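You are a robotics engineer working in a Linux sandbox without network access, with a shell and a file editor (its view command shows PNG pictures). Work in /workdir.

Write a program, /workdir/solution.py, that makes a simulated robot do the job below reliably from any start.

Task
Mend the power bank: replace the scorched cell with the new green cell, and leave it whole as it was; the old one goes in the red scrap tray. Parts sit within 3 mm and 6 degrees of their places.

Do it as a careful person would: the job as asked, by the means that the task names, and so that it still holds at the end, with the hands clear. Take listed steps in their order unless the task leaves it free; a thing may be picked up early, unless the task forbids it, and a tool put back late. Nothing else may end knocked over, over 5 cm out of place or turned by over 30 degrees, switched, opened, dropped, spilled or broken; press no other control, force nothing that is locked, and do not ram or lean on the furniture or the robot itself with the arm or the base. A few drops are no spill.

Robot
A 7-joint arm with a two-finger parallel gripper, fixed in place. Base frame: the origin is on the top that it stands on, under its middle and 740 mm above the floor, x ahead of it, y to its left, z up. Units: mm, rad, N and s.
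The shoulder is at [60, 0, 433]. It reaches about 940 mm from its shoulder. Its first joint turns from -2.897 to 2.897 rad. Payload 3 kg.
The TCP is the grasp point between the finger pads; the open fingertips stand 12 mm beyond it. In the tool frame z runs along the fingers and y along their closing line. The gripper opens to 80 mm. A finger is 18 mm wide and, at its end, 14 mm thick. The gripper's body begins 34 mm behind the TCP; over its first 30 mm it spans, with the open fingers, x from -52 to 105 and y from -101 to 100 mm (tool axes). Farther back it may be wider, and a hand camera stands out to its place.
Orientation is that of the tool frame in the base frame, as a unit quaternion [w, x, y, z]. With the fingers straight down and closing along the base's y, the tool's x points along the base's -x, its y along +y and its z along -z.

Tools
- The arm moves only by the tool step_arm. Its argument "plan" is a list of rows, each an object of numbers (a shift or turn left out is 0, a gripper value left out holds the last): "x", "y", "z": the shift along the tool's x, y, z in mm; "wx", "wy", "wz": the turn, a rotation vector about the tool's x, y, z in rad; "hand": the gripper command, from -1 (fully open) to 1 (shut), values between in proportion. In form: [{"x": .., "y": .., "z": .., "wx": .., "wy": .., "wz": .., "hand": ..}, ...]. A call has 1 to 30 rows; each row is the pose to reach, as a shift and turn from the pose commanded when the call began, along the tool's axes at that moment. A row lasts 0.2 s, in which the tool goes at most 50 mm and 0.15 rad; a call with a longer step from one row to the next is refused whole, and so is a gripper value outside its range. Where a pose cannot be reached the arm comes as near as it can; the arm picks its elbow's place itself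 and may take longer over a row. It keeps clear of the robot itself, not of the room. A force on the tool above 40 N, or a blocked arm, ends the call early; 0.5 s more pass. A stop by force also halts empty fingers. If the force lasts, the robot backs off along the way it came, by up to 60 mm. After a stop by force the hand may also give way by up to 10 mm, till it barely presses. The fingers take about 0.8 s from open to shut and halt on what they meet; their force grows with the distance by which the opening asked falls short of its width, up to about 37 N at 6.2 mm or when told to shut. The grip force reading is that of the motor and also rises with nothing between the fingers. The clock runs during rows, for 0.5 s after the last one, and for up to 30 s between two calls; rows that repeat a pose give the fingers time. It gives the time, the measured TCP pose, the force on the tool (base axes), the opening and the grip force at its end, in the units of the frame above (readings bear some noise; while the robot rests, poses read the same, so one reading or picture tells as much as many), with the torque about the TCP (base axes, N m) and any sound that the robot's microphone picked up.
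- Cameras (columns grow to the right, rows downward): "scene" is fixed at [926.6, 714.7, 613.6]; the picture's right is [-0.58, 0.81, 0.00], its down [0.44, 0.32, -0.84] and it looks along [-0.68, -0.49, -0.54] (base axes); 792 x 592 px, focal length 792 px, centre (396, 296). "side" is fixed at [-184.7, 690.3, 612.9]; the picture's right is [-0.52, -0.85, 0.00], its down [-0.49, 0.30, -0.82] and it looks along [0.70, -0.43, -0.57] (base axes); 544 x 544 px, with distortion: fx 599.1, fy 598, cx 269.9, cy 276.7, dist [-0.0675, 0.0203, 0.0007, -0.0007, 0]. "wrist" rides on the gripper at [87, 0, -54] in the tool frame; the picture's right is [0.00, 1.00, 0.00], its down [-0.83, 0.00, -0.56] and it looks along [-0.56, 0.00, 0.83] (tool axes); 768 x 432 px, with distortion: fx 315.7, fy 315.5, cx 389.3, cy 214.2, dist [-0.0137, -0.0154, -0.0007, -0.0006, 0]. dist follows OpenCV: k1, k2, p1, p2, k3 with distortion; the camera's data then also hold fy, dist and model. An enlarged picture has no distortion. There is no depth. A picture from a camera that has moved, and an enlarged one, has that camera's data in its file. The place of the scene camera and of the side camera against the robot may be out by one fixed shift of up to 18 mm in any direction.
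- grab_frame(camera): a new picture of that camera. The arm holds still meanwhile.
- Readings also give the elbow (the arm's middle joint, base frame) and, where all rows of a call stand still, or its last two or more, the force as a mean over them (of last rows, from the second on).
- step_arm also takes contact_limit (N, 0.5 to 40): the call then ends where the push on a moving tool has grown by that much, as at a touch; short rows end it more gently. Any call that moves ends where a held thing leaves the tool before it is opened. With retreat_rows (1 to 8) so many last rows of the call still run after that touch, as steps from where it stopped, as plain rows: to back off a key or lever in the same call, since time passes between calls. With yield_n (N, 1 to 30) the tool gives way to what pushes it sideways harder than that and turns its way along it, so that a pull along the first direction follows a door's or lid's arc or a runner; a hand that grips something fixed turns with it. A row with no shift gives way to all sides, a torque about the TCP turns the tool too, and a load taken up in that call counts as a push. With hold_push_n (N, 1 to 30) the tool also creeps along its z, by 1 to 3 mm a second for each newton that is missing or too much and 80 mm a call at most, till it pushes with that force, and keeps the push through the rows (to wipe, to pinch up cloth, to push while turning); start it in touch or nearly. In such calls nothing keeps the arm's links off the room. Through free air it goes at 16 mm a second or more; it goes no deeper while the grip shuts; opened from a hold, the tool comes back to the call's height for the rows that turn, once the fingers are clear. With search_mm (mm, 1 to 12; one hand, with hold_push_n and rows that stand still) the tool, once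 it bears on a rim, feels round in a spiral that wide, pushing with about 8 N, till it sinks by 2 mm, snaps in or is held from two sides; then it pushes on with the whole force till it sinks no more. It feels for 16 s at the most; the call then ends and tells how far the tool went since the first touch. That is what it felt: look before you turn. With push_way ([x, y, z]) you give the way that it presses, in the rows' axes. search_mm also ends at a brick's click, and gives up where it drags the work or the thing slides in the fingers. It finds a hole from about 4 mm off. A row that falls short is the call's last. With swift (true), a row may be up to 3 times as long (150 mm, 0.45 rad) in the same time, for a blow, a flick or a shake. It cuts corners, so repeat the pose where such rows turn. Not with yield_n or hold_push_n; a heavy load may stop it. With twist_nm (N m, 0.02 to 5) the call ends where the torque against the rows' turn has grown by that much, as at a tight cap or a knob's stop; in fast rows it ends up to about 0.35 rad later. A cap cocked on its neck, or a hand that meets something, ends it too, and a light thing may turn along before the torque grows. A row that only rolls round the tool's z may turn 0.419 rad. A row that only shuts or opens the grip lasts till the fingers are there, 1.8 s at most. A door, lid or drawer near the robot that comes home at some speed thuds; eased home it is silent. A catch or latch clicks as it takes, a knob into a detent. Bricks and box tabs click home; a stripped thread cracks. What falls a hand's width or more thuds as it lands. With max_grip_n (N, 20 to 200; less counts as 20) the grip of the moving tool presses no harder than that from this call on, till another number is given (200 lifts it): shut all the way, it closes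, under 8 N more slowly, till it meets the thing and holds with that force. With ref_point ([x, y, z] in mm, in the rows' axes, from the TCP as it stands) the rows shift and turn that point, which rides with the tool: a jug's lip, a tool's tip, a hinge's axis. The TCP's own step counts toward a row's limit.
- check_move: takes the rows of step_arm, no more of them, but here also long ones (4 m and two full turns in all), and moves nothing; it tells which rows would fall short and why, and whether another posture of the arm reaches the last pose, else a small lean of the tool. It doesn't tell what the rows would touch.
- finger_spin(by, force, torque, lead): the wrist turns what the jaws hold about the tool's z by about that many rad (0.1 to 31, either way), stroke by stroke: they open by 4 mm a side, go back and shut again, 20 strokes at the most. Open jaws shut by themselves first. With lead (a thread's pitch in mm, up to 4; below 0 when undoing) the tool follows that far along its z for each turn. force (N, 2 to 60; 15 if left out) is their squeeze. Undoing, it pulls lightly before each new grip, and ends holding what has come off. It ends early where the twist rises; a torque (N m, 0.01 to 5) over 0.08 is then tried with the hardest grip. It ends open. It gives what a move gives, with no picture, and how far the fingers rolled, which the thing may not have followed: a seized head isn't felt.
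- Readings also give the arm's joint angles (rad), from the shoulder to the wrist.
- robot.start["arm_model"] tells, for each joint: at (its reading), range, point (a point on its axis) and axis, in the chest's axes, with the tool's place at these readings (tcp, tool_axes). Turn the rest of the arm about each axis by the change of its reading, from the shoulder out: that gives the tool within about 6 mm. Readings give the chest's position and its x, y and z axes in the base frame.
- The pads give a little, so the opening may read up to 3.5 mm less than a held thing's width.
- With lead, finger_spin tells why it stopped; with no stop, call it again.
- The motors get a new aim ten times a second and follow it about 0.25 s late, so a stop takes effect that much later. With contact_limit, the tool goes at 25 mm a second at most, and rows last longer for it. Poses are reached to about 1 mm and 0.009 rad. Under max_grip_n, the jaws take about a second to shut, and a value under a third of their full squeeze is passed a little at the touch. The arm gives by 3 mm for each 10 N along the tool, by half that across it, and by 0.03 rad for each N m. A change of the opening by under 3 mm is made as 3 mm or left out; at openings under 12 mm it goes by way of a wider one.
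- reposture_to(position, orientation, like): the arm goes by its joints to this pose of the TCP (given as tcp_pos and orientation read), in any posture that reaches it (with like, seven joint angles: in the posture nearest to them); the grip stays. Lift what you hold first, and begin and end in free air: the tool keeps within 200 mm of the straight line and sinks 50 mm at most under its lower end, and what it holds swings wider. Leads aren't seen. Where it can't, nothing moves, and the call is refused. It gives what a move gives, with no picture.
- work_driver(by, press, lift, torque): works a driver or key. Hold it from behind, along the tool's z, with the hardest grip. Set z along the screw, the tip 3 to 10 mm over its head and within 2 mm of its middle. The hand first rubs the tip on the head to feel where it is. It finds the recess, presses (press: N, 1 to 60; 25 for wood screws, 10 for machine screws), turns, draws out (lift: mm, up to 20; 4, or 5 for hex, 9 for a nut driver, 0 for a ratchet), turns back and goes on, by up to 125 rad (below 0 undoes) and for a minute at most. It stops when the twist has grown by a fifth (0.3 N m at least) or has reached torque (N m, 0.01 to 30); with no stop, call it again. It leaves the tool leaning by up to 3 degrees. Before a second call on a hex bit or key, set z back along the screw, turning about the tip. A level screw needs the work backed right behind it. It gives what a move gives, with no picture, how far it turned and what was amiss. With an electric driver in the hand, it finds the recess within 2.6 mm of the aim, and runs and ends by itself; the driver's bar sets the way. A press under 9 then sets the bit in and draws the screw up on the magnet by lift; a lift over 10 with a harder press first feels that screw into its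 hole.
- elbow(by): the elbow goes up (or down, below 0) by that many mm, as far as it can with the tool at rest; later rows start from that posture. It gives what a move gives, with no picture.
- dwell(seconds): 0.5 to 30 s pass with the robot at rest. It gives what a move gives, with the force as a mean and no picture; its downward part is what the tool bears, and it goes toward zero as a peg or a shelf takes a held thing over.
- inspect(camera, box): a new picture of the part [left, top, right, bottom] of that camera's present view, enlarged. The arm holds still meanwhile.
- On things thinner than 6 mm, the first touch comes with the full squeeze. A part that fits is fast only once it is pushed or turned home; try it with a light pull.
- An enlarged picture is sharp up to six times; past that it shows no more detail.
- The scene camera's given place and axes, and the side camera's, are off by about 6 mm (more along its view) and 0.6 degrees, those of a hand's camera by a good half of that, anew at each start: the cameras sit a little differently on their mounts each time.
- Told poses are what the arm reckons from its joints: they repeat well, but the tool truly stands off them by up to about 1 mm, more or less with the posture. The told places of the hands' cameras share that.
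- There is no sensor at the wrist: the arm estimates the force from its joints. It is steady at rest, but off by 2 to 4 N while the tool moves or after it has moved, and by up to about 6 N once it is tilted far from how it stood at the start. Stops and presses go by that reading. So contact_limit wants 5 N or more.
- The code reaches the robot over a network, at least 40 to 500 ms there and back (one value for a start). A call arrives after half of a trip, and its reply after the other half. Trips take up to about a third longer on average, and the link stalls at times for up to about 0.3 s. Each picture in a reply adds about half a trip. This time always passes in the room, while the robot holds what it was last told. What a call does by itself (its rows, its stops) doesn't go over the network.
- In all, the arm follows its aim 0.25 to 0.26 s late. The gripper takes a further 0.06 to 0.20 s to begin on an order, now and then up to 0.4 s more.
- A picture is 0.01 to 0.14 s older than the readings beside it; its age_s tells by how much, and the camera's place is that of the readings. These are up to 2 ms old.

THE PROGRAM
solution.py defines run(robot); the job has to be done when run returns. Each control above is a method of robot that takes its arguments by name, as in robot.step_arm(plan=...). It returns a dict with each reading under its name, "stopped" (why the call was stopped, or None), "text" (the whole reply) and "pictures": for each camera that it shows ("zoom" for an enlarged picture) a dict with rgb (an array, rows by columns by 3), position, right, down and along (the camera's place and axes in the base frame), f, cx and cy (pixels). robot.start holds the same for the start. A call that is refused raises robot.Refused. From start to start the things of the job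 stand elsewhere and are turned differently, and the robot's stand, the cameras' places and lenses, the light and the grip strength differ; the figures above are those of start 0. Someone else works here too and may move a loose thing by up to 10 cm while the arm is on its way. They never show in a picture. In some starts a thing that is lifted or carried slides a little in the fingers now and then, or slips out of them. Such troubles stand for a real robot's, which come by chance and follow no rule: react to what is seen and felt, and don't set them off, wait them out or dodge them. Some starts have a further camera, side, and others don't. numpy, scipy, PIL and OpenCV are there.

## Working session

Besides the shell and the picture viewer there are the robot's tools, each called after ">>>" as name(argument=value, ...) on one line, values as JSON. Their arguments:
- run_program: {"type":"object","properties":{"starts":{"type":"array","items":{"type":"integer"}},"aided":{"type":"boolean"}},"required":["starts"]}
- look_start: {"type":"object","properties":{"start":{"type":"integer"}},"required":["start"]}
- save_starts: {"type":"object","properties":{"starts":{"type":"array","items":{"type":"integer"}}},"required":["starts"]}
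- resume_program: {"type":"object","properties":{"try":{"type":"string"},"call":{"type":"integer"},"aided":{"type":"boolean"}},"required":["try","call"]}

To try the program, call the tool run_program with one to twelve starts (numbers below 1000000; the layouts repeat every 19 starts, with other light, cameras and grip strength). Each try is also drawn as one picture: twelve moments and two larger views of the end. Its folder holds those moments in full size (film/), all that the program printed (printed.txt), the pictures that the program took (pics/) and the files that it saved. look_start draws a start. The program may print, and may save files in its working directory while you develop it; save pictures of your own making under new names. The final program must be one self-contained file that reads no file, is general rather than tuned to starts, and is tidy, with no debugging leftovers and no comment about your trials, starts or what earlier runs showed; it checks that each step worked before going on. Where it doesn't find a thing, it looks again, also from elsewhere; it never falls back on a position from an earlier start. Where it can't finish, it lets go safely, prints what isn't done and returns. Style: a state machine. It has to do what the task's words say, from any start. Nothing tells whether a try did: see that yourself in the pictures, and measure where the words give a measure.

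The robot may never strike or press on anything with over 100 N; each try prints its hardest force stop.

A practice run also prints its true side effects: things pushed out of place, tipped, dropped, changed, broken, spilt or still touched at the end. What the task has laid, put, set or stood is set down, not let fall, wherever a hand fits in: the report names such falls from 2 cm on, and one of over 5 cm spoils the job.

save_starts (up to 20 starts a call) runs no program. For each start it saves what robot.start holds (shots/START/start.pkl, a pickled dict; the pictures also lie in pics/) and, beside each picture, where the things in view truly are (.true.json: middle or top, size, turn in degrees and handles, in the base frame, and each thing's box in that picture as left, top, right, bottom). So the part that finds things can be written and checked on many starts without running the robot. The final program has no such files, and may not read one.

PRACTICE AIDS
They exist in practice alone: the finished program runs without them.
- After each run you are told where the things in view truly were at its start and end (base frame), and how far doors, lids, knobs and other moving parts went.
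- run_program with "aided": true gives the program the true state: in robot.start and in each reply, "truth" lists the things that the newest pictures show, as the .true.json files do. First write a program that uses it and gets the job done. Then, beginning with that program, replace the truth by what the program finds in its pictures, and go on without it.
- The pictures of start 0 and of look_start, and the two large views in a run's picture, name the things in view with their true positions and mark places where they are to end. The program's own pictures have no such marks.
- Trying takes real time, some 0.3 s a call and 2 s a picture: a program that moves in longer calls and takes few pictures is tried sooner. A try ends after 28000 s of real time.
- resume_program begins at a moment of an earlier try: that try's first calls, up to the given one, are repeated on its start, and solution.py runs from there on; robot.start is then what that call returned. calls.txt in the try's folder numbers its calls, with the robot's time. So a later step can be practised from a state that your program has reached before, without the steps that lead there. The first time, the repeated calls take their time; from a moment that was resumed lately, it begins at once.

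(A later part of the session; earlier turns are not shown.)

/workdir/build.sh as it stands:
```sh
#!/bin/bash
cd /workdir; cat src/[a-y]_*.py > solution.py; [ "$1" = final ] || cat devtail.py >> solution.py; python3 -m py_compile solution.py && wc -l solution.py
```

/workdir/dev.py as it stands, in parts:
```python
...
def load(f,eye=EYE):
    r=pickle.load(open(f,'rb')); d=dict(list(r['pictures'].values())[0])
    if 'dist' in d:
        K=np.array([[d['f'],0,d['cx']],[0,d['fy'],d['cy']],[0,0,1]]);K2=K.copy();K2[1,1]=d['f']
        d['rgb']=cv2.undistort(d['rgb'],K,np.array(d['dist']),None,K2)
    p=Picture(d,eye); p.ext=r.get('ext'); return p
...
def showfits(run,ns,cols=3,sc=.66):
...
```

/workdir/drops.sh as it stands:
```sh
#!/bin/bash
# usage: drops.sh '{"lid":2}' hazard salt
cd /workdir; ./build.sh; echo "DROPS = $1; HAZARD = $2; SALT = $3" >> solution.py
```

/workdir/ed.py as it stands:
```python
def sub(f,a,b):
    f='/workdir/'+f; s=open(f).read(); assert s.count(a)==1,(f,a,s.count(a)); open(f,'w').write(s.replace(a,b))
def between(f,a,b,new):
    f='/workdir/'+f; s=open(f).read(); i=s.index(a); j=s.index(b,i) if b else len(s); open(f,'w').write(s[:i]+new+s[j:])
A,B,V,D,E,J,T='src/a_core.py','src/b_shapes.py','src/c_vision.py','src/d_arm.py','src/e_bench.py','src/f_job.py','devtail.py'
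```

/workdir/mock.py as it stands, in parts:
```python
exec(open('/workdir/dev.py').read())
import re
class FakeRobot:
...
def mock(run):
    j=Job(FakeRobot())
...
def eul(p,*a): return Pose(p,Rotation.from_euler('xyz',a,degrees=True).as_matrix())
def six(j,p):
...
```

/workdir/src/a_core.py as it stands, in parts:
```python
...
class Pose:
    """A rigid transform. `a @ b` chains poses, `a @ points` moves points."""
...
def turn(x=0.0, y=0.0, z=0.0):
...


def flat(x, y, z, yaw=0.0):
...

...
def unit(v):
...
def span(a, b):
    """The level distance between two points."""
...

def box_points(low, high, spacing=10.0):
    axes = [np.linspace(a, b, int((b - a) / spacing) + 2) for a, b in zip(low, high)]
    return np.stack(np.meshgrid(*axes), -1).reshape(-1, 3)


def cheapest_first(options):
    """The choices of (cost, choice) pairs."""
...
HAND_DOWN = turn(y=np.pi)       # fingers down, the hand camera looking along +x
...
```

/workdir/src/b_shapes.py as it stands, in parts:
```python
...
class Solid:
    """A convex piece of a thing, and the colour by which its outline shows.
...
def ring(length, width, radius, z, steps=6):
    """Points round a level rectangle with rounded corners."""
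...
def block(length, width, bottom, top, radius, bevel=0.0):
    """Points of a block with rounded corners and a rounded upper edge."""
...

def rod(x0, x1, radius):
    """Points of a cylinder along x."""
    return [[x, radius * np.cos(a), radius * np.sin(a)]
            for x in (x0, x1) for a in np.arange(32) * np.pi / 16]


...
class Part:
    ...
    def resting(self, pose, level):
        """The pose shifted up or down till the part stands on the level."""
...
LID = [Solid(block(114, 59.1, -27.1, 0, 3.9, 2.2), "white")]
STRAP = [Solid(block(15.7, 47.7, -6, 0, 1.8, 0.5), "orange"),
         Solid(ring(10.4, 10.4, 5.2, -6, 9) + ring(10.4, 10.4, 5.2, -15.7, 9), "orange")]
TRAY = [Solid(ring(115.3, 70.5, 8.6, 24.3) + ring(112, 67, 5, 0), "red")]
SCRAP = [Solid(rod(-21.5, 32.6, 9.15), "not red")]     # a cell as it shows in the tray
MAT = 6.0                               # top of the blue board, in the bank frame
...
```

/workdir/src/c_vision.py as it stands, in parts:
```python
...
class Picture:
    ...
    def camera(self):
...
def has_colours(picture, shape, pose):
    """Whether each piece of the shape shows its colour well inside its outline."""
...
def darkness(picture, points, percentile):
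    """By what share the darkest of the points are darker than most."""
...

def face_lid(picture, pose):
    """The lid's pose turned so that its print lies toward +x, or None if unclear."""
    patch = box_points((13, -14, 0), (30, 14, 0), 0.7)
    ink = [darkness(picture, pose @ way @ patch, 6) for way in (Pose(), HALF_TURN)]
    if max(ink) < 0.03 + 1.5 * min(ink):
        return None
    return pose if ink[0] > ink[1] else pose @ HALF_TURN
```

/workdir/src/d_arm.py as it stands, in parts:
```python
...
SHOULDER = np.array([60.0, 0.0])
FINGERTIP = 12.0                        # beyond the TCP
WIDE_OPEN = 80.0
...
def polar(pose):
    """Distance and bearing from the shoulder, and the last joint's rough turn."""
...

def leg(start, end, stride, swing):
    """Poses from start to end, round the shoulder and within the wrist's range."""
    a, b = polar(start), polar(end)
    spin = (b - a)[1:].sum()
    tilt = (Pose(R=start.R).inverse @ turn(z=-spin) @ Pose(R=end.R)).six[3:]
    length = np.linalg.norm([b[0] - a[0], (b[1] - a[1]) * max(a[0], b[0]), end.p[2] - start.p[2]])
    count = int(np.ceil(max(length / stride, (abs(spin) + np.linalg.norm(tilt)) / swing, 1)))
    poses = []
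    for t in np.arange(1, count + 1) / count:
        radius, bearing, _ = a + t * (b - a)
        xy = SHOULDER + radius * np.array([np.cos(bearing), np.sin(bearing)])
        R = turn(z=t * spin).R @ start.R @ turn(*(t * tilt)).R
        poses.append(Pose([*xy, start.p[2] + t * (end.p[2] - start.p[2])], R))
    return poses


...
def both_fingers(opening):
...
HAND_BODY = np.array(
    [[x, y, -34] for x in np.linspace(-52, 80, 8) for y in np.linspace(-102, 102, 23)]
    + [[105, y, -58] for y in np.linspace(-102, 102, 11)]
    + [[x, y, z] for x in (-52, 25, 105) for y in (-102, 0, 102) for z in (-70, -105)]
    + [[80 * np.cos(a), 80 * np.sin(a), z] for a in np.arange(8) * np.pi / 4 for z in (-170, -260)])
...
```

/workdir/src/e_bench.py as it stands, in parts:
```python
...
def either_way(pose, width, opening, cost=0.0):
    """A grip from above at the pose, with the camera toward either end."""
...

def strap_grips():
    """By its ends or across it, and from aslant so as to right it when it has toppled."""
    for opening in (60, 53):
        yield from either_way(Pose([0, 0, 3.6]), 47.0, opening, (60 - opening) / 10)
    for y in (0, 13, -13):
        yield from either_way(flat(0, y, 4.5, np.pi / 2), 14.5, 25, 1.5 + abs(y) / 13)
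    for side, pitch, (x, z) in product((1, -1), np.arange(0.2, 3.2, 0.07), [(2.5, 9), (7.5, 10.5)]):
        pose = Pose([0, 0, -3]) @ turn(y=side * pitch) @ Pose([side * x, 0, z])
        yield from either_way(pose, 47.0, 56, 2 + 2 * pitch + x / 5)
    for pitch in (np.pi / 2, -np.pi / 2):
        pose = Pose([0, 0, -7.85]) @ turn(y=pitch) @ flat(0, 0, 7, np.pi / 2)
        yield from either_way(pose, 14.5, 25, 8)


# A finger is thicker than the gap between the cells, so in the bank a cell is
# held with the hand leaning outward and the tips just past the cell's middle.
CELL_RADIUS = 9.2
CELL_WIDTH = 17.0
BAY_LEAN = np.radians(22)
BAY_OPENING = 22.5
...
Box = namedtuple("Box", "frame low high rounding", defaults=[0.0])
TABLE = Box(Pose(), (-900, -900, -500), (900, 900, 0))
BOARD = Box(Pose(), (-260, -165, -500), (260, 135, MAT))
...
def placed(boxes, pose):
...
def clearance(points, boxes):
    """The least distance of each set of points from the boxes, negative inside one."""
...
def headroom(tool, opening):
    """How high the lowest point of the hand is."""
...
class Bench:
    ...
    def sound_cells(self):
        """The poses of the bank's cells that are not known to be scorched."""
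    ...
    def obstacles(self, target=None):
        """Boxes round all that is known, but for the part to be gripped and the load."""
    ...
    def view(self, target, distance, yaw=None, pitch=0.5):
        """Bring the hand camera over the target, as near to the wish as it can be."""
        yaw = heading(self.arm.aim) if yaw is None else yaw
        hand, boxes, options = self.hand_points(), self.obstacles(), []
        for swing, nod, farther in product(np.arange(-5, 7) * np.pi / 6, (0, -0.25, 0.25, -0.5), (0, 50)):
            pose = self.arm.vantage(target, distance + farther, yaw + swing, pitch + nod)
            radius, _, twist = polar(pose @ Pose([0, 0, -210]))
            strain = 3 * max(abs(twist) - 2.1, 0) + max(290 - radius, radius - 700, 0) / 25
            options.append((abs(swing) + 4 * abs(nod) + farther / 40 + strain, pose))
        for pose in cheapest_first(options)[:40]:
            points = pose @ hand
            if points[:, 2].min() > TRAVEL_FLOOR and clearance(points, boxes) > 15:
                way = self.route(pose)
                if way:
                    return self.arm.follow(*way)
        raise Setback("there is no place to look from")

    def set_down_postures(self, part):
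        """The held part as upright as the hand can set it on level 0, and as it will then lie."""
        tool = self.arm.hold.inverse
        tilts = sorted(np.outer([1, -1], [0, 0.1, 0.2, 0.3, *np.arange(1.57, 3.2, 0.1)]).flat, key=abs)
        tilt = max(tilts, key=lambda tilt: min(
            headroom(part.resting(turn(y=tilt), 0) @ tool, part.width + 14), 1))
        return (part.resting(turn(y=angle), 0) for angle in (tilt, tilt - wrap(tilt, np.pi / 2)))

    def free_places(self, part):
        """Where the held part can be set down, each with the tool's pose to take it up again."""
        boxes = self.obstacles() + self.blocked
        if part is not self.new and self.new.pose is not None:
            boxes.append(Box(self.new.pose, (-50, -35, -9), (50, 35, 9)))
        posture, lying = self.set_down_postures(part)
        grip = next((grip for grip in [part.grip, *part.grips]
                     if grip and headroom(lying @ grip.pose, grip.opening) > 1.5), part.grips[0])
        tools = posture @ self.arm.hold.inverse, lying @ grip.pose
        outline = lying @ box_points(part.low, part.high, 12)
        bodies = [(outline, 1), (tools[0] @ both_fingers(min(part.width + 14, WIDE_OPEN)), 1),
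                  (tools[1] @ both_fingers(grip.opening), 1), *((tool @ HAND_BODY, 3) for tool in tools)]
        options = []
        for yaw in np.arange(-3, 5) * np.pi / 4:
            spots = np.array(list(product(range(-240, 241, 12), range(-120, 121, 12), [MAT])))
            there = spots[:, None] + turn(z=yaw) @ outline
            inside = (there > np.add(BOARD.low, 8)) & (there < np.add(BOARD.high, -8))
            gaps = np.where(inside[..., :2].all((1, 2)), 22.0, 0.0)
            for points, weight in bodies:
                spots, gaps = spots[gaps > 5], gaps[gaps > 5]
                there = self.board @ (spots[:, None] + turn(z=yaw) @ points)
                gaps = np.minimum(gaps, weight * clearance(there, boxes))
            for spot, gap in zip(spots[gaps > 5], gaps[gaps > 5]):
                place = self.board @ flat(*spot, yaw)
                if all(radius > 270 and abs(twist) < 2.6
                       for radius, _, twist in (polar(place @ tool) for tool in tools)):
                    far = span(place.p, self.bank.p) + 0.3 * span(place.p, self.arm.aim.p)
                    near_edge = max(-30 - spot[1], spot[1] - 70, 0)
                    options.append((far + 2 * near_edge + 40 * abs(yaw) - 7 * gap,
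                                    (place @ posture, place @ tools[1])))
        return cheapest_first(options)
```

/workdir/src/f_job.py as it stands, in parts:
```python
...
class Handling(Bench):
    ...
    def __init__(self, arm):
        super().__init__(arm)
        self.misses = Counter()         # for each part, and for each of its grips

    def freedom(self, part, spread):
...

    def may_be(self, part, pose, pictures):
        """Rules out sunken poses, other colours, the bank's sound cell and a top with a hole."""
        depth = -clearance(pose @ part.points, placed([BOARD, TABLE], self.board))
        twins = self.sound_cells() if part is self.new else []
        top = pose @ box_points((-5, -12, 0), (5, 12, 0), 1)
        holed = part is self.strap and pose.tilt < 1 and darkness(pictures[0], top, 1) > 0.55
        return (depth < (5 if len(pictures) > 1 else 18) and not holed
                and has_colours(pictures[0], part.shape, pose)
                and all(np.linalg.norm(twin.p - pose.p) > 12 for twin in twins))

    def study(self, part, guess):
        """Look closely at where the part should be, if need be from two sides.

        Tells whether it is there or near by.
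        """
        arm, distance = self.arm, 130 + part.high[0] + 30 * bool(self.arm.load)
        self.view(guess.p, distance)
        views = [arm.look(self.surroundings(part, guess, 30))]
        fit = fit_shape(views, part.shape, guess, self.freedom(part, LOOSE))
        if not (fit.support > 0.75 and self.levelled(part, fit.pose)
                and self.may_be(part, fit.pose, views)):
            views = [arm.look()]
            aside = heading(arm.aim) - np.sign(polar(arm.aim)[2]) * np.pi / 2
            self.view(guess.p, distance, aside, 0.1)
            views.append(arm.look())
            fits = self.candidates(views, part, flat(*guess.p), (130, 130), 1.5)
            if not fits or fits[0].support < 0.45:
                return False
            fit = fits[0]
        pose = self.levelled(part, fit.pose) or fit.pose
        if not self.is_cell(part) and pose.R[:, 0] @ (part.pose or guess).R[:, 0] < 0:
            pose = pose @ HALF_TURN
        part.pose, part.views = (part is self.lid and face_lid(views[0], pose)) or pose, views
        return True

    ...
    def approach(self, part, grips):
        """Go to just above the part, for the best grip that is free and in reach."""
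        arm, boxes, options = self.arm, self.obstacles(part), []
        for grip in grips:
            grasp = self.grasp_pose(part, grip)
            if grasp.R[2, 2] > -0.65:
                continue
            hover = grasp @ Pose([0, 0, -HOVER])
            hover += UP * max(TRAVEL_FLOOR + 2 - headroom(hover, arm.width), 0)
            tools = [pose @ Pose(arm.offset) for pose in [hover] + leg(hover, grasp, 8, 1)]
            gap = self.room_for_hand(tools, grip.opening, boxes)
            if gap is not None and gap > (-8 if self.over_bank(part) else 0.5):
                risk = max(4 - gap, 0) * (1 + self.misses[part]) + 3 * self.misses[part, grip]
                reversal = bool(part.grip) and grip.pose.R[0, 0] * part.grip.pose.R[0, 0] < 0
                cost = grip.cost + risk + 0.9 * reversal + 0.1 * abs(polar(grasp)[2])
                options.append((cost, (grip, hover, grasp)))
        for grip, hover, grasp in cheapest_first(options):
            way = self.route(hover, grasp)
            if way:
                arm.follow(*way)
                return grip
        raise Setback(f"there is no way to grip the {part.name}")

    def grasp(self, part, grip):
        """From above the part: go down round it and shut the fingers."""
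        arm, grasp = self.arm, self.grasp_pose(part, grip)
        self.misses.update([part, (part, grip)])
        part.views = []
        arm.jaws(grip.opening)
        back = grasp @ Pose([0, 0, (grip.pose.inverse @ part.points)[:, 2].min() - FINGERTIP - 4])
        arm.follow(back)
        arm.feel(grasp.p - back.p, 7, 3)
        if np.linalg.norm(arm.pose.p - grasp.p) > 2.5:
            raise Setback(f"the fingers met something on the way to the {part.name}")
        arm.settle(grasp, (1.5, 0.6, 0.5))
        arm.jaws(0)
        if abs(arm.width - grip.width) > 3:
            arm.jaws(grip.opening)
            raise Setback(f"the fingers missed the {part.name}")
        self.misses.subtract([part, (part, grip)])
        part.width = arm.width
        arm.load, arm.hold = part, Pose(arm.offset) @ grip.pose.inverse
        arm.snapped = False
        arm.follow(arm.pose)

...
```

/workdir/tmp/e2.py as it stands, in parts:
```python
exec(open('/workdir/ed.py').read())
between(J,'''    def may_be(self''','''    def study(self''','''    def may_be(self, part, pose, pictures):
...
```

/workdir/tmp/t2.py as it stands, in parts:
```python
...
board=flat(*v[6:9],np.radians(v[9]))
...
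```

```bash
cd /workdir && grep -v "   step\|   check\|  fit " runs/024_start0/log.txt | cut -c1-150 | awk '/DROP/{f=1} f' | grep "found\|grip\|TRUTH" | head -30; awk '/DROP/{f=1} f' runs/024_start0/log.txt | grep contact_limit | cut -c1-110; cat > tmp/t1.py <<'E'
exec(open('/workdir/dev.py').read())
fits,sc=pickle.load(open('runs/024_start0/fits.pkl','rb'))
ns=[n for n in sorted(sc) if 80<n<112]; print(ns)
showfits('024_start0',[81,84]+ns[-4:],3,.62)
E
python3 tmp/t1.py
```

```text
[81]    TRUTH {'cell strap': ([446.0, 262.0, 47.0], 157.0, 90)}
[94]   found strap [-20.94, -19.53, 46.19, 156.16, -89.94, 15.39]
[104]   found strap [-20.8, -19.59, 45.68, -25.2, -89.06, -163.35]
[106]   grip [12.9   0.   -3.25 -0.   -2.17 -0.  ] [47.   56.    5.44]
[114]    TRUTH {'cell strap': ([446.0, 262.0, 47.0], 121.0, 90), 'scorched cell': ([491.0, 296.0, 45.0], 180.0, 0)}
[118]   found strap [-21.47, -19.54, 45.23, -149.34, -85.59, -39.28]
[128]   found strap [-20.86, -19.57, 46.02, 162.0, -89.62, 9.42]
[131]   grip [12.85  0.   -4.15 -0.   -2.1  -0.  ] [47.   56.    5.58]
[142]   found strap [-21.52, -19.5, 44.79, -155.17, -84.29, -33.47]
[152]   found strap [-20.95, -19.36, 45.45, -43.98, -89.74, -144.48]
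[154]   grip [12.74  0.   -5.05 -0.   -2.03 -0.  ] [47.   56.    5.72]
[161]    TRUTH {'scorched cell': ([490.0, 296.0, 45.0], -180.0, 0)}
[165]   found strap [-21.53, -19.35, 44.65, -160.69, -84.53, -27.82]
[175]   found strap [-20.99, -19.45, 46.56, -4.45, -89.63, 176.03]
[177]   grip [12.89  0.   -2.35 -2.83 -0.    1.37] [47.  56.   5.3]
[184]    TRUTH {'scorched cell': ([490.0, 296.0, 45.0], 180.0, 0)}
[188]   found strap [-20.81, -19.59, 45.85, -79.25, -88.7, -109.26]
[198]   found strap [-20.97, -19.36, 46.04, -86.02, -89.8, -102.53]
[201]   grip [12.85  0.   -4.15 -2.73 -0.    1.56] [47.   56.    5.58]
[208]    TRUTH {'scrap tray': ([290.0, 365.0, 19.0], -180.0, 0)}
[212]   found strap [-21.07, -19.46, 45.74, -100.05, -89.11, -88.23]
[222]   found strap [-21.11, -19.43, 45.88, -135.92, -89.22, -52.64]
[225]   grip [12.9   0.   -3.25 -2.78 -0.    1.46] [47.   56.    5.44]
[236]   found strap [-20.84, -19.54, 46.25, -62.19, -89.34, -126.23]
[246]   found strap [-21.16, -19.48, 46.78, 173.62, -89.36, -2.04]
[249]   grip [12.9   0.   -3.25 -0.   -2.17 -0.  ] [47.   56.    5.44]
[260]   found strap [-21.58, -19.47, 44.96, -156.19, -84.53, -32.36]
[270]   found strap [-20.89, -19.37, 46.14, -102.07, -89.65, -86.44]
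[273]   grip [12.74  0.   -5.05 -2.67 -0.    1.66] [47.   56.    5.72]
[284]   found strap [-20.95, -19.47, 46.06, -58.88, -89.13, -129.48]
[110]    step 5 {'contact_limit': 7} t 134.8 [458.4, 262.2, 68.7] F [-0.4, -2.5, -0.5] T [-0.11, 0.13, -0.17] 
[134]    step 5 {'contact_limit': 7} t 165.8 [456.7, 262.3, 69.1] F [2.1, -2.1, -0.4] T [0.04, 0.41, -0.1] w 5
[157]    step 5 {'contact_limit': 7} t 190.9 [454.0, 262.7, 68.4] F [2.2, -0.6, 0.7] T [-0.09, 0.42, -0.09] w 
[180]    step 5 {'contact_limit': 7} t 216.2 [460.2, 260.2, 68.9] F [1.2, -0.9, -0.9] T [-0.08, 0.38, 0.0] w 5
[204]    step 5 {'contact_limit': 7} t 245.2 [456.7, 260.6, 68.8] F [1.4, -2.0, 0.7] T [0.05, 0.14, -0.02] w 5
[228]    step 5 {'contact_limit': 7} t 274.9 [457.9, 260.1, 68.8] F [1.3, -2.1, 0.9] T [-0.06, 0.2, -0.05] w 5
[252]    step 5 {'contact_limit': 7} t 304.4 [458.4, 261.9, 69.0] F [0.9, -1.5, 0.2] T [-0.15, 0.23, 0.01] w 5
[276]    step 5 {'contact_limit': 7} t 335.0 [454.1, 260.8, 68.6] F [1.4, -1.8, 0.8] T [0.0, 0.14, -0.02] w 56
[299]    step 5 {'contact_limit': 7} t 358.8 [457.4, 260.3, 68.9] F [1.4, -1.4, 0.2] T [-0.06, 0.26, -0.06] w 
[323]    step 5 {'contact_limit': 7} t 388.3 [456.5, 262.0, 69.1] F [0.1, -1.4, 1.2] T [-0.16, 0.03, -0.08] w 
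[346]    step 5 {'contact_limit': 7} t 413.8 [453.4, 262.8, 68.6] F [0.3, -0.4, 0.3] T [-0.14, 0.16, -0.05] w 
[370]    step 5 {'contact_limit': 7} t 444.2 [456.9, 260.4, 68.5] F [0.9, -1.2, 0.0] T [-0.09, 0.21, -0.11] w 
[394]    step 5 {'contact_limit': 7} t 473.3 [453.2, 261.1, 68.5] F [0.5, -1.6, 0.0] T [-0.08, 0.12, 0.02] w 5
[81, 84, 87, 90, 91, 94, 97, 100, 101, 104, 107]
```

View /workdir/tmp/m.png

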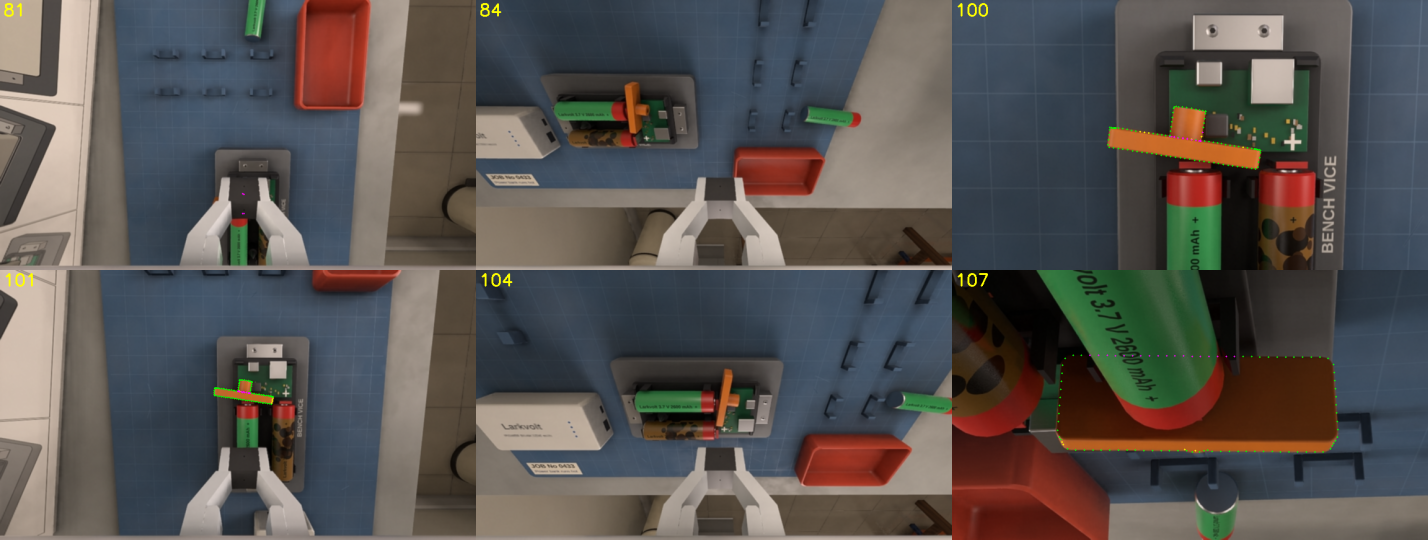

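```bash
cd /workdir && cat > tmp/e3.py <<'E'
exec(open('/workdir/ed.py').read())
sub(B,'''def rod(x0''','''def peg(radius, bottom, top):
    """Points of a cylinder along z."""
    return ring(2 * radius, 2 * radius, radius, bottom, 9) + ring(2 * radius, 2 * radius, radius, top, 9)


def rod(x0''')
sub(B,'''STRAP = [Solid(block(15.7, 47.7, -6, 0, 1.8, 0.5), "orange"),
         Solid(ring(10.4, 10.4, 5.2, -6, 9) + ring(10.4, 10.4, 5.2, -15.7, 9), "orange")]
''','''STRAP = [Solid(block(15.7, 47.7, -6, 0, 1.8, 0.5), "orange"), Solid(peg(5.2, -15.7, -6), "orange"),
         Solid(peg(2.4, -15.7, -15.6), "not orange", faint=True)]       # plate, socket and hole
''')
sub(V,'''def face_lid(''','''def has_strap_face(picture, pose):
    """Whether the strap shows a plain top, or a hole in its socket, as it should in this pose."""
    facing = pose.R[:, 2] @ unit(picture.camera.p - pose.p)
    if facing > 0.5:
        return darkness(picture, pose @ box_points((-5, -12, 0), (5, 12, 0), 1), 1) < 0.55
    socket = pose @ box_points((-4, -4, -15.7), (4, 4, -15.7), 0.7)
    return facing > -0.7 or darkness(picture, socket, 3) > 0.35


def face_lid(''')
between(J,'''    def may_be(self''','''    def study(self''','''    def may_be(self, part, pose, pictures):
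        """Rules out sunken poses, other colours, and the bank's sound cell."""
        depth = -clearance(pose @ part.points, placed([BOARD, TABLE], self.board))
        twins = self.sound_cells() if part is self.new else []
        return (depth < (5 if len(pictures) > 1 else 18)
                and has_colours(pictures[0], part.shape, pose)
                and (part is not self.strap or has_strap_face(pictures[0], pose))
                and all(np.linalg.norm(twin.p - pose.p) > 12 for twin in twins))

''')
between(E,'''def strap_grips():''','''# A finger is thicker''','''def strap_grips():
    """By its ends or across it; from aslant to right it when it has toppled; or just to shift it."""
    for opening in (60, 53):
        yield from either_way(Pose([0, 0, 3.6]), 47.0, opening, (60 - opening) / 10)
    for y in (0, 13, -13):
        yield from either_way(flat(0, y, 4.5, np.pi / 2), 14.5, 25, 1.5 + abs(y) / 13)
    plate = Pose([0, 0, -3])
    for side, pitch, (x, z) in product((1, -1), np.arange(0.2, 3.2, 0.07), [(2.5, 9), (7.5, 10.5)]):
        pose = plate @ turn(y=side * pitch) @ Pose([side * x, 0, z])
        yield from either_way(pose, 47.0, 56, 2 + 2 * pitch + x / 5)
    for y in (0, 13, -13, 22, -22):
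        yield from either_way(plate @ turn(y=np.pi) @ flat(0, y, 10.5, np.pi / 2), 14.5, 25, 9)
    for pitch in (np.pi / 2, -np.pi / 2):
        yield from either_way(Pose([0, 0, -7.85]) @ turn(y=pitch) @ flat(0, 0, 7, np.pi / 2), 14.5, 25, 9)
        for y, z in product((17, -17, 24, -24), (10, 15)):
            yield from either_way(plate @ turn(y=pitch) @ flat(0, y, z, np.pi / 2), 5.0, 14, 8 + z / 10)


''')
between(E,'''    def set_down_postures(self''',None,'''    def set_down_postures(self, part):
        """The held part as upright as the hand can set it on level 0, and as it will then lie."""
        tool = self.arm.hold.inverse
        postures = [(part.resting(turn(y=side + slant), 0), part.resting(turn(y=side), 0))
                    for side in np.array([0, 1, -1, 2]) * np.pi / 2
                    for slant in (0, 0.1, -0.1, 0.2, -0.2, 0.3, -0.3)]
        return max(postures, key=lambda pair: min(headroom(pair[0] @ tool, part.width + 14), 1))

    def stands(self, part):
        """Level tops for the part, each with the obstacles there and its cost.

        On the parked lid the hand has room to lean, as it must to right the strap.
        """
        yield Box(self.board @ Pose([0, 0, MAT]), (-252, -140), (252, 127)), self.obstacles(), 0
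        if part is self.strap and self.lid.pose.tilt < 0.03:
            yield Box(self.lid.pose, (-50, -27), (50, 27)), self.obstacles(self.lid), 100

    def free_places(self, part):
        """Where the held part can be set down, each with the tool's pose to take it up again."""
        reserved = list(self.blocked)
        if part is not self.new and self.new.pose is not None:
            reserved.append(Box(self.new.pose, (-50, -35, -9), (50, 35, 9)))
        posture, lying = self.set_down_postures(part)
        tool = posture @ self.arm.hold.inverse
        grip = min((grip for grip in part.grips if headroom(lying @ grip.pose, grip.opening) > 1.5),
                   key=lambda grip: grip.cost - (grip is part.grip)
                   + 0.01 * angle_between(tool, lying @ grip.pose))
        tools = tool, lying @ grip.pose
        outline = lying @ box_points(part.low, part.high, 12)
        bodies = [(outline, 1), (tools[0] @ both_fingers(min(part.width + 14, WIDE_OPEN)), 1),
                  (tools[1] @ both_fingers(grip.opening), 1), *((tool @ HAND_BODY, 3) for tool in tools)]
        options = []
        for (top, boxes, cost), yaw in product(self.stands(part), np.arange(-3, 5) * np.pi / 4):
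            spots = np.array(list(product(range(-240, 241, 12), range(-120, 121, 12), [0])))
            there = (spots[:, None] + turn(z=yaw) @ outline)[..., :2]
            gaps = np.where(((there > top.low) & (there < top.high)).all((1, 2)), 22.0, 0.0)
            for points, weight in bodies:
                spots, gaps = spots[gaps > 5], gaps[gaps > 5]
                there = top.frame @ (spots[:, None] + turn(z=yaw) @ points)
                gaps = np.minimum(gaps, weight * clearance(there, boxes + reserved))
            for spot, gap in zip(spots[gaps > 5], gaps[gaps > 5]):
                place = top.frame @ flat(*spot, yaw)
                if all(is_handy(place @ tool) for tool in tools):
                    far = span(place.p, self.bank.p) + 0.3 * span(place.p, self.arm.aim.p)
                    near_edge = max(-30 - spot[1], spot[1] - 70, 0)
                    options.append((cost + far + 2 * near_edge + 40 * abs(yaw) - 7 * gap,
                                    (place @ posture, place @ tools[1])))
        return cheapest_first(options)
''')
sub(A,'''def box_points(''','''def angle_between(a, b):
    return np.arccos(np.clip((np.trace(a.R.T @ b.R) - 1) / 2, -1, 1))


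def box_points(''')
sub(D,'''def leg(start''','''def is_handy(tool):
    """Whether the pose seems well within the arm's reach."""
    radius, _, twist = polar(tool @ WRIST)
    return 270 < radius < 730 and abs(twist) < 2.6 - 1.2 * (np.pi - tool.tilt)


def leg(start''')
sub(D,'''FINGERTIP = 12.0 ''','''WRIST = Pose([0, 0, -210])              # in the tool frame
FINGERTIP = 12.0 ''')
sub(E,"polar(pose @ Pose([0, 0, -210]))","polar(pose @ WRIST)")
sub(J,'''        self.misses = Counter()         # for each part, and for each of its grips
''','''        self.misses = []                # the tool poses of grips that have failed
''')
sub(J,'''                risk = max(4 - gap, 0) * (1 + self.misses[part]) + 3 * self.misses[part, grip]
''','''                near = [miss for miss in self.misses if np.linalg.norm(miss.p - grasp.p) < 50]
                alike = [miss for miss in near if np.linalg.norm(miss.p - grasp.p) < 7
                         and abs(miss.R[:, 1] @ grasp.R[:, 1]) > 0.95]
                risk = max(4 - gap, 0) * (1 + len(near)) + 3 * len(alike)
''')
sub(J,'''        self.misses.update([part, (part, grip)])
''','''        self.misses.append(grasp)
''')
sub(J,'''        self.misses.subtract([part, (part, grip)])
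''','''        self.misses.pop()
''')
E
python3 tmp/e3.py; cat > tmp/t4.py <<'E'
exec(open('/workdir/mock.py').read())
import time
j=mock('024_start6'); a=j.arm; a.load=j.strap; j.strap.width=47
P=j.board@eul([-31.23,-0.81,61.78],179.03,14.54,-5.75)
for g in j.strap.grips[::37]+j.strap.grips[-8:]:
    a.hold=g.pose.inverse; j.strap.width=g.width
    a.aim=j.board@Pose([-30,0,80])@HAND_DOWN
    t0=time.time(); posture,lying=j.set_down_postures(j.strap); o=j.free_places(j.strap)
    print(g.pose.six.round(1),posture.six[4].round(2),lying.six[4].round(2),len(o),*((six(j,o[0][0]),six(j,o[0][1]),np.degrees(polar(o[0][1])[2]).round()) if o else ()),'%.1fs'%(time.time()-t0))
E
python3 tmp/t4.py; python3 tmp/t2.py | cut -c1-90
```

```text
[0.  0.  3.6 0.  3.1 0. ] 0.0 0.0 695 [-108.   -24.    21.7    0.     0.     0. ] [-108.   -24.    25.3 -180.     0.  -180. ] -85.0 0.8s
[-7.3  0.   2.9  3.   0.   1. ] 0.0 0.0 134 [-12.   72.   21.7   0.    0.  -90. ] [-12.   72.   25.3 180.    0.  -90. ] 4.0 0.5s
[11.5  0.   2.9 -0.  -2.7 -0. ] 0.0 0.0 181 [-12.   72.   21.7   0.    0.   90. ] [ -12.    72.    25.3 -180.     0.   -90. ] 4.0 0.5s
[ 9.3  0.  -3.2 -2.5 -0.   1.9] -1.57 -1.57 180 [-12.   84.   13.8 -90.  -90.    0. ] [-12.   84.   22.7 180.  -34.4 -90. ] 3.0 0.5s
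[-12.7   0.   -5.    0.    2.    0. ] 1.57 1.57 182 [-12.   84.   13.8 -90.   90.    0. ] [ -12.    84.    22.7 -180.   -34.4  -90. ] 3.0 0.5s
[-7.4  0.  -8.7  1.8  0.   2.6] 1.67 1.57 11 [132.   24.   40.8 180.   84.3  -0. ] [132.   24.   49.7 180.  -34.4  -0. ] 106.0 0.5s
[  5.    0.  -10.9   0.   -0.8   0. ] -1.87 -1.57 3 [132.   24.   40.4 180.  -72.8 180. ] [132.   24.   49.7 180.  -34.4   0. ] 106.0 0.5s
[  5.4   0.  -14.7  -1.6  -0.    2.7] -1.77 -1.57 12 [132.   24.   40.6 180.  -78.5 180. ] [132.   24.   49.7 180.  -34.4   0. ] 106.0 0.5s
[26]   cal [-0.49  2.14 -1.83 -0.52  4.03 -5.02] [475.61 280.67  -0.35] -0.063352003833907

(81, 84) [-101.6   -4.8   13.5   -5.5   -0.2    2.8] 1.00 low -2.7 [np.float32(0.77), np.f
(81, 84) [-93.4  -4.7   5.4   0.3  80.4   3.1] 0.53 low -3.3 [np.float32(0.11), np.float32
(81, 84) [-109.    -5.5    5.4  -44.7  -88.9   47.9] 0.53 low -2.8 [np.float32(0.17), np.f
(81, 84) [-101.5   -5.2    5.4 -179.6    0.3 -177.1] 0.90 low 5.2 [np.float32(0.78), np.fl
(81, 84) [-101.6   -4.8   13.5   -5.4   -0.1    2.8] 1.00 low -2.7 [np.float32(0.77), np.f
(91, 94) [-101.6   -5.2   12.3   -0.1    5.1    2.9] 0.74 low -3.8 [np.float32(0.84), np.f
(91, 94) [-93.9  -4.8   5.5  -1.6  83.7   1.2] 0.39 low -3.0 [np.float32(0.23), np.float32
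(91, 94) [-106.5   -5.3   13.5   -0.6  -62.     3.4] 0.51 low 1.6 [np.float32(0.35), np.fl
(91, 94) [-101.8   -5.2    5.6 -179.9   -0.3 -177.1] 0.69 low 5.5 [np.float32(0.84), np.fl
(91, 94) [-101.5   -5.7   14.1    7.1    4.3    3.2] 0.63 low -2.2 [np.float32(0.84), np.f
(245, 248) [-101.9   -4.7   11.4    0.2   -8.7    2.8] 0.81 low -4.9 [np.float32(0.76), np
(245, 248) [-93.5  -4.5   5.8  -7.4  82.2  -4.8] 0.37 low -3.2 [np.float32(0.72), np.float
(245, 248) [-103.5   -4.7   11.3   -0.3  -34.9    3.1] 0.61 low -4.6 [np.float32(0.76), np
(245, 248) [-101.6   -4.7    5.4  179.8   -0.1 -177.1] 0.62 low 5.3 [np.float32(0.77), np.
(245, 248) [-101.9   -4.7   11.4    0.4   -8.4    2.8] 0.78 low -4.9 [np.float32(0.76), np
(275,) [-101.9   -4.7   12.6   -0.2    0.9    2.8] 0.82 low -3.2 [np.float32(0.65)]
(275,) [-101.6   -4.7   11.9 -179.    79.6 -176.2] 0.56 low 4.2 [np.float32(0.54)]
(275,) [-108.6   -4.7   14.   -18.1  -81.1   18.8] 0.77 low 4.3 [np.float32(0.37)]
(275,) [-101.9   -4.8    6.1 -179.9   -0.1 -177.1] 0.92 low 6.0 [np.float32(0.37)]
(275,) [-101.9   -4.8   12.5    0.     0.8    3. ] 0.82 low -3.2 [np.float32(0.65)]<sys>:0: UserWarning: Gimbal lock detected. Setting third angle to zero since it is not possible to uniquely determine all angles.
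Traceback (most recent call last):
  File "/workdir/tmp/t4.py", line 8, in <module>
    t0=time.time(); posture,lying=j.set_down_postures(j.strap); o=j.free_places(j.strap)
                                                                  ~~~~~~~~~~~~~^^^^^^^^^
  File "<string>", line 952, in free_places
ValueError: min() iterable argument is empty
```

```bash
cd /workdir && cat > tmp/e4.py <<'E'
exec(open('/workdir/ed.py').read())
sub(E,"[(2.5, 9), (7.5, 10.5)]","[(3.5, 9.5), (7.8, 10.8)]")
sub(E,"grip.opening) > 1.5),","grip.opening) > 1),")
E
python3 tmp/e4.py; python3 -W ignore tmp/t4.py; ./drops.sh '{"strap":1}' 0.2 1
```

```text
[0.  0.  3.6 0.  3.1 0. ] 0.0 0.0 695 [-108.   -24.    21.7    0.     0.     0. ] [-108.   -24.    25.3 -180.     0.  -180. ] -85.0 0.7s
[-8.4  0.   2.7  3.   0.   1. ] 0.0 0.0 133 [-12.   72.   21.7   0.    0.  -90. ] [-12.   72.   25.3 180.    0.  -90. ] 4.0 0.5s
[ 9.8  0.  -0.5 -0.  -2.2 -0. ] -0.2 0.0 92 [-12.   72.   22.4   0.  -11.5  90. ] [ -12.    72.    25.3 -180.     0.   -90. ] 4.0 0.5s
[13.2  0.  -1.5 -2.9 -0.   1.3] -0.3 0.0 36 [144.   24.   49.5   0.  -17.2 -45. ] [144.   24.   52.3 180.    0.  -45. ] 61.0 0.5s
[-9.4  0.  -6.8  0.   1.5  0. ] 1.57 1.57 65 [-36.   96.   13.8 -45.   90.    0. ] [ -35.    97.    22.9 -180.   -46.5 -135. ] -45.0 0.6s
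[-11.6   0.   -9.6   2.3   0.    2.1] 1.57 1.57 46 [-12.  108.   13.8 -45.   90.    0. ] [ -11.   109.    22.9 -180.   -46.5 -135. ] -44.0 0.6s
[  8.6   0.  -13.1   0.   -1.3   0. ] -1.57 -1.57 3 [108.   96.   13.8 -45.  -90.    0. ] [107.   97.   22.9 180.  -46.5 -45. ] 54.0 0.5s
[  2.1   0.  -12.9  -0.9  -0.    3. ] -2.84 3.14 89 [-12.   84.    8.2 180.  -17.2  90. ] [-12.   85.9  22.2 180.  -44.2 -90. ] 3.0 0.5s
[ -1.    0.  -16.3   0.    0.7   0. ] 3.14 3.14 84 [ -12.   84.    6. -180.    0.  -90.] [ -12.    85.9   22.2 -180.   -44.2  -90. ] 3.0 0.5s
[  0.   22.  -13.5  -0.   -0.    1.6] 3.14 3.14 16 [ 36.  96.   6. 180.   0. 135.] [ 34.6  97.4  22.2 180.  -44.2 -45. ] 50.0 0.5s
[  5.4   0.  -15.2   0.    0.2   0. ] 3.14 3.14 89 [ -12.   84.    6. -180.    0.  -90.] [ -12.    85.9   22.2 -180.   -44.2  -90. ] 3.0 0.5s
[ -7.    0.  -14.3   0.   -0.1   0. ] 3.14 3.14 21 [ -12.  108.    6. -180.    0.  -90.] [ -12.   109.9   22.2 -180.   -44.2  -90. ] 1.0 0.5s
[ -7.    0.  -14.3  -0.1  -0.    3.1] 3.14 3.14 68 [-12.  72.   6. 180.   0.  90.] [-12.   73.9  22.2 180.  -44.2 -90. ] 4.0 0.5s
[  7.    0.  -14.3   0.    0.1   0. ] 3.14 3.14 68 [ -12.   72.    6. -180.    0.  -90.] [ -12.    73.9   22.2 -180.   -44.2  -90. ] 4.0 0.5s
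[  7.    0.  -14.3   0.1   0.    3.1] 3.14 3.14 21 [-12. 108.   6. 180.   0.  90.] [-12.  109.9  22.2 180.  -44.2 -90. ] 1.0 0.5s
[ -7.8   0.  -13.8   0.   -0.    0. ] 3.14 3.14 29 [ -12.  108.    6. -180.    0.  -90.] [ -12.   109.9   22.2 -180.   -44.2  -90. ] 1.0 0.5s
[ -7.8   0.  -13.8  -0.   -0.    3.1] 3.14 3.14 9 [144.  12.  33. 180.   0.  90.] [144.   13.9  49.2 180.  -44.2 -90. ] 17.0 0.5s
[  7.8   0.  -13.8   0.    0.    0. ] 3.14 3.14 9 [ 144.   12.   33. -180.    0.  -90.] [ 144.    13.9   49.2 -180.   -44.2  -90. ] 17.0 0.5s
[  7.8   0.  -13.8   0.    0.    3.1] 3.14 3.14 29 [-12. 108.   6. 180.   0.  90.] [-12.  109.9  22.2 180.  -44.2 -90. ] 1.0 0.5s
1680 solution.py
```

>>> run_program(starts=[0,2,6,11,13,14], aided=true)

```text
start 0: the program ran to its end; ended at 669 s after 544 calls; force stops 0; side effects: none; picture: runs/025_start0/film.png
truly, at the start (base frame, mm): green cell middle [235.0, 282.0, 15.0], turned 173.0 degrees; power bank lid middle [475.0, 280.0, 49.0], turned -180.0 degrees; red scrap tray top [290.0, 365.0, 10.0], turned -180.0 degrees; scrap tray middle [290.0, 365.0, 19.0], turned -180.0 degrees; clamped power bank middle [475.0, 280.0, 29.0], turned -180.0 degrees
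truly, at the end (base frame, mm): green cell middle [491.0, 265.0, 45.0], turned 180.0 degrees; green cell middle [491.0, 295.0, 45.0], turned 180.0 degrees; cell strap middle [463.0, 364.0, 14.0], turned 90.0 degrees; power bank lid middle [643.0, 304.0, 20.0], turned 180.0 degrees; scorched cell middle [290.0, 368.0, 19.0], turned 180.0 degrees; red scrap tray top [290.0, 365.0, 10.0], turned 180.0 degrees; clamped power bank middle [475.0, 280.0, 29.0], turned 180.0 degrees; blue job board middle [475.0, 265.0, 9.0], turned 180.0 degrees; scrap tray middle [290.0, 365.0, 19.0], turned 180.0 degrees
While putting the strap back: the strap has left the fingers.
While putting the strap back: the strap has to be gripped anew.
While putting the strap back: the strap has to be gripped anew.
While putting the strap back: the strap has to be gripped anew.
While putting the strap back: the strap has to be gripped anew.
While putting the strap back: the strap has to be gripped anew.
While putting the strap back: the strap has to be gripped anew.
While putting the strap back: the strap has to be gripped anew.
While putting the strap back: the strap has to be gripped anew.
While putting the strap back: the strap has to be gripped anew.
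While putting the strap back: the strap has to be gripped anew.
While putting the strap back: the strap has to be gripped anew.
While putting the strap back: the strap has to be gripped anew.
While putting the strap back: the strap has to be gripped anew.
Not done: putting the strap back; putting the lid back; checking the result

start 2: the program ran to its end; ended at 290 s after 287 calls; force stops 0; side effects: none; picture: runs/025_start2/film.png
truly, at the start (base frame, mm): green cell middle [214.0, 267.0, 15.0], turned -85.0 degrees; power bank lid middle [425.0, 280.0, 49.0], turned -180.0 degrees; red scrap tray top [240.0, 365.0, 10.0], turned -180.0 degrees; power bank leaflet middle [401.0, -27.0, 133.0], turned 172.0 degrees; clamped power bank middle [425.0, 280.0, 29.0], turned -180.0 degrees; blue job board middle [425.0, 265.0, 9.0], turned -180.0 degrees; scrap tray middle [240.0, 365.0, 19.0], turned -180.0 degrees
truly, at the end (base frame, mm): green cell middle [441.0, 295.0, 45.0], turned -180.0 degrees; power bank lid middle [425.0, 280.0, 49.0], turned -180.0 degrees; scorched cell middle [239.0, 363.0, 19.0], turned -180.0 degrees; red scrap tray top [240.0, 365.0, 10.0], turned -180.0 degrees; clamped power bank middle [425.0, 280.0, 29.0], turned -180.0 degrees; blue job board middle [425.0, 265.0, 9.0], turned -180.0 degrees; scrap tray middle [240.0, 365.0, 19.0], turned -180.0 degrees; power bank leaflet middle [401.0, -27.0, 133.0], turned 172.0 degrees
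While taking off the strap: the strap has left the fingers.
The power bank is mended and the scorched cell is in the scrap tray.

start 6: the program ran to its end; ended at 500 s after 342 calls; force stops 1, the hardest at 40 N; side effects: none; picture: runs/025_start6/film.png
truly, at the start (base frame, mm): green cell middle [278.0, 209.0, 15.0], turned 162.0 degrees; power bank lid middle [475.0, 280.0, 49.0], turned -180.0 degrees; red scrap tray top [290.0, 365.0, 10.0], turned -180.0 degrees; clamped power bank middle [475.0, 280.0, 29.0], turned -180.0 degrees; blue job board middle [475.0, 265.0, 9.0], turned -180.0 degrees; scrap tray middle [290.0, 365.0, 19.0], turned -180.0 degrees; power bank leaflet middle [515.0, -20.0, 133.0], turned -180.0 degrees
truly, at the end (base frame, mm): green cell middle [492.0, 296.0, 45.0], turned -180.0 degrees; power bank lid middle [475.0, 280.0, 49.0], turned 180.0 degrees; scorched cell middle [291.0, 364.0, 19.0], turned 180.0 degrees; red scrap tray top [290.0, 365.0, 10.0], turned 180.0 degrees; clamped power bank middle [475.0, 280.0, 29.0], turned 180.0 degrees; blue job board middle [475.0, 265.0, 9.0], turned 180.0 degrees; scrap tray middle [290.0, 365.0, 19.0], turned 180.0 degrees; power bank leaflet middle [515.0, -20.0, 133.0], turned -180.0 degrees
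While taking off the strap: the strap has left the fingers.
While taking off the strap: the fingers missed the strap.
While putting the strap back: the strap has to be gripped anew.
While putting the strap back: the strap has to be gripped anew.
The power bank is mended and the scorched cell is in the scrap tray.

start 11: the program ran to its end; ended at 423 s after 382 calls; force stops 0; side effects: none; picture: runs/025_start11/film.png
truly, at the start (base frame, mm): green cell middle [242.0, 267.0, 15.0], turned -51.0 degrees; power bank lid middle [475.0, 280.0, 49.0], turned -180.0 degrees; red scrap tray top [290.0, 365.0, 10.0], turned -180.0 degrees; power bank leaflet middle [441.0, -34.0, 133.0], turned 178.0 degrees; clamped power bank middle [475.0, 280.0, 29.0], turned -180.0 degrees; blue job board middle [475.0, 265.0, 9.0], turned -180.0 degrees; scrap tray middle [290.0, 365.0, 19.0], turned -180.0 degrees
truly, at the end (base frame, mm): green cell middle [491.0, 295.0, 45.0], turned 180.0 degrees; power bank lid middle [475.0, 280.0, 49.0], turned 180.0 degrees; scorched cell middle [290.0, 363.0, 19.0], turned -180.0 degrees; red scrap tray top [290.0, 365.0, 10.0], turned -180.0 degrees; clamped power bank middle [475.0, 280.0, 29.0], turned 180.0 degrees; blue job board middle [475.0, 265.0, 9.0], turned -180.0 degrees; scrap tray middle [290.0, 365.0, 19.0], turned -180.0 degrees; power bank leaflet middle [446.0, -42.0, 133.0], turned 179.0 degrees
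While taking off the lid: the lid has left the fingers.
While taking off the strap: the strap has left the fingers.
While putting the strap back: the strap has to be gripped anew.
While putting the strap back: the strap has to be gripped anew.
While putting the strap back: the strap has to be gripped anew.
While putting the strap back: something is in the way of the strap.
While putting the strap back: the strap has to be gripped anew.
The power bank is mended and the scorched cell is in the scrap tray.

start 13: the program ran to its end; ended at 291 s after 263 calls; force stops 0; side effects: none; picture: runs/025_start13/film.png
truly, at the start (base frame, mm): green cell middle [259.0, 257.0, 15.0], turned -98.0 degrees; power bank lid middle [475.0, 280.0, 49.0], turned -180.0 degrees; red scrap tray top [290.0, 365.0, 10.0], turned -180.0 degrees; scrap tray middle [290.0, 365.0, 19.0], turned -180.0 degrees; clamped power bank middle [475.0, 280.0, 29.0], turned -180.0 degrees; blue job board middle [475.0, 265.0, 9.0], turned -180.0 degrees
truly, at the end (base frame, mm): green cell middle [490.0, 296.0, 45.0], turned -180.0 degrees; power bank lid middle [475.0, 280.0, 49.0], turned 180.0 degrees; scorched cell middle [290.0, 363.0, 19.0], turned 180.0 degrees; red scrap tray top [290.0, 365.0, 10.0], turned 180.0 degrees; clamped power bank middle [475.0, 280.0, 29.0], turned 180.0 degrees; blue job board middle [475.0, 265.0, 9.0], turned 180.0 degrees; scrap tray middle [290.0, 365.0, 19.0], turned 180.0 degrees; power bank leaflet middle [488.0, -27.0, 133.0], turned 174.0 degrees
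While taking off the strap: the strap has left the fingers.
The power bank is mended and the scorched cell is in the scrap tray.

start 14: the program ran to its end; ended at 221 s after 212 calls; force stops 0; side effects: none; picture: runs/025_start14/film.png
truly, at the start (base frame, mm): green cell middle [244.0, 615.0, 15.0], turned 120.0 degrees; power bank lid middle [230.0, 375.0, 49.0], turned 90.0 degrees; red scrap tray top [315.0, 560.0, 10.0], turned 90.0 degrees; power bank leaflet middle [-64.0, 483.0, 133.0], turned 93.0 degrees; clamped power bank middle [230.0, 375.0, 29.0], turned 90.0 degrees; blue job board middle [215.0, 375.0, 9.0], turned 90.0 degrees; scrap tray middle [315.0, 560.0, 19.0], turned 90.0 degrees
truly, at the end (base frame, mm): green cell middle [245.0, 359.0, 45.0], turned 90.0 degrees; power bank lid middle [230.0, 375.0, 49.0], turned 90.0 degrees; scorched cell middle [312.0, 560.0, 19.0], turned 90.0 degrees; red scrap tray top [315.0, 560.0, 10.0], turned 90.0 degrees; clamped power bank middle [230.0, 375.0, 29.0], turned 90.0 degrees; blue job board middle [215.0, 375.0, 9.0], turned 90.0 degrees; scrap tray middle [315.0, 560.0, 19.0], turned 90.0 degrees; power bank leaflet middle [-64.0, 483.0, 133.0], turned 93.0 degrees
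The power bank is mended and the scorched cell is in the scrap tray.
```

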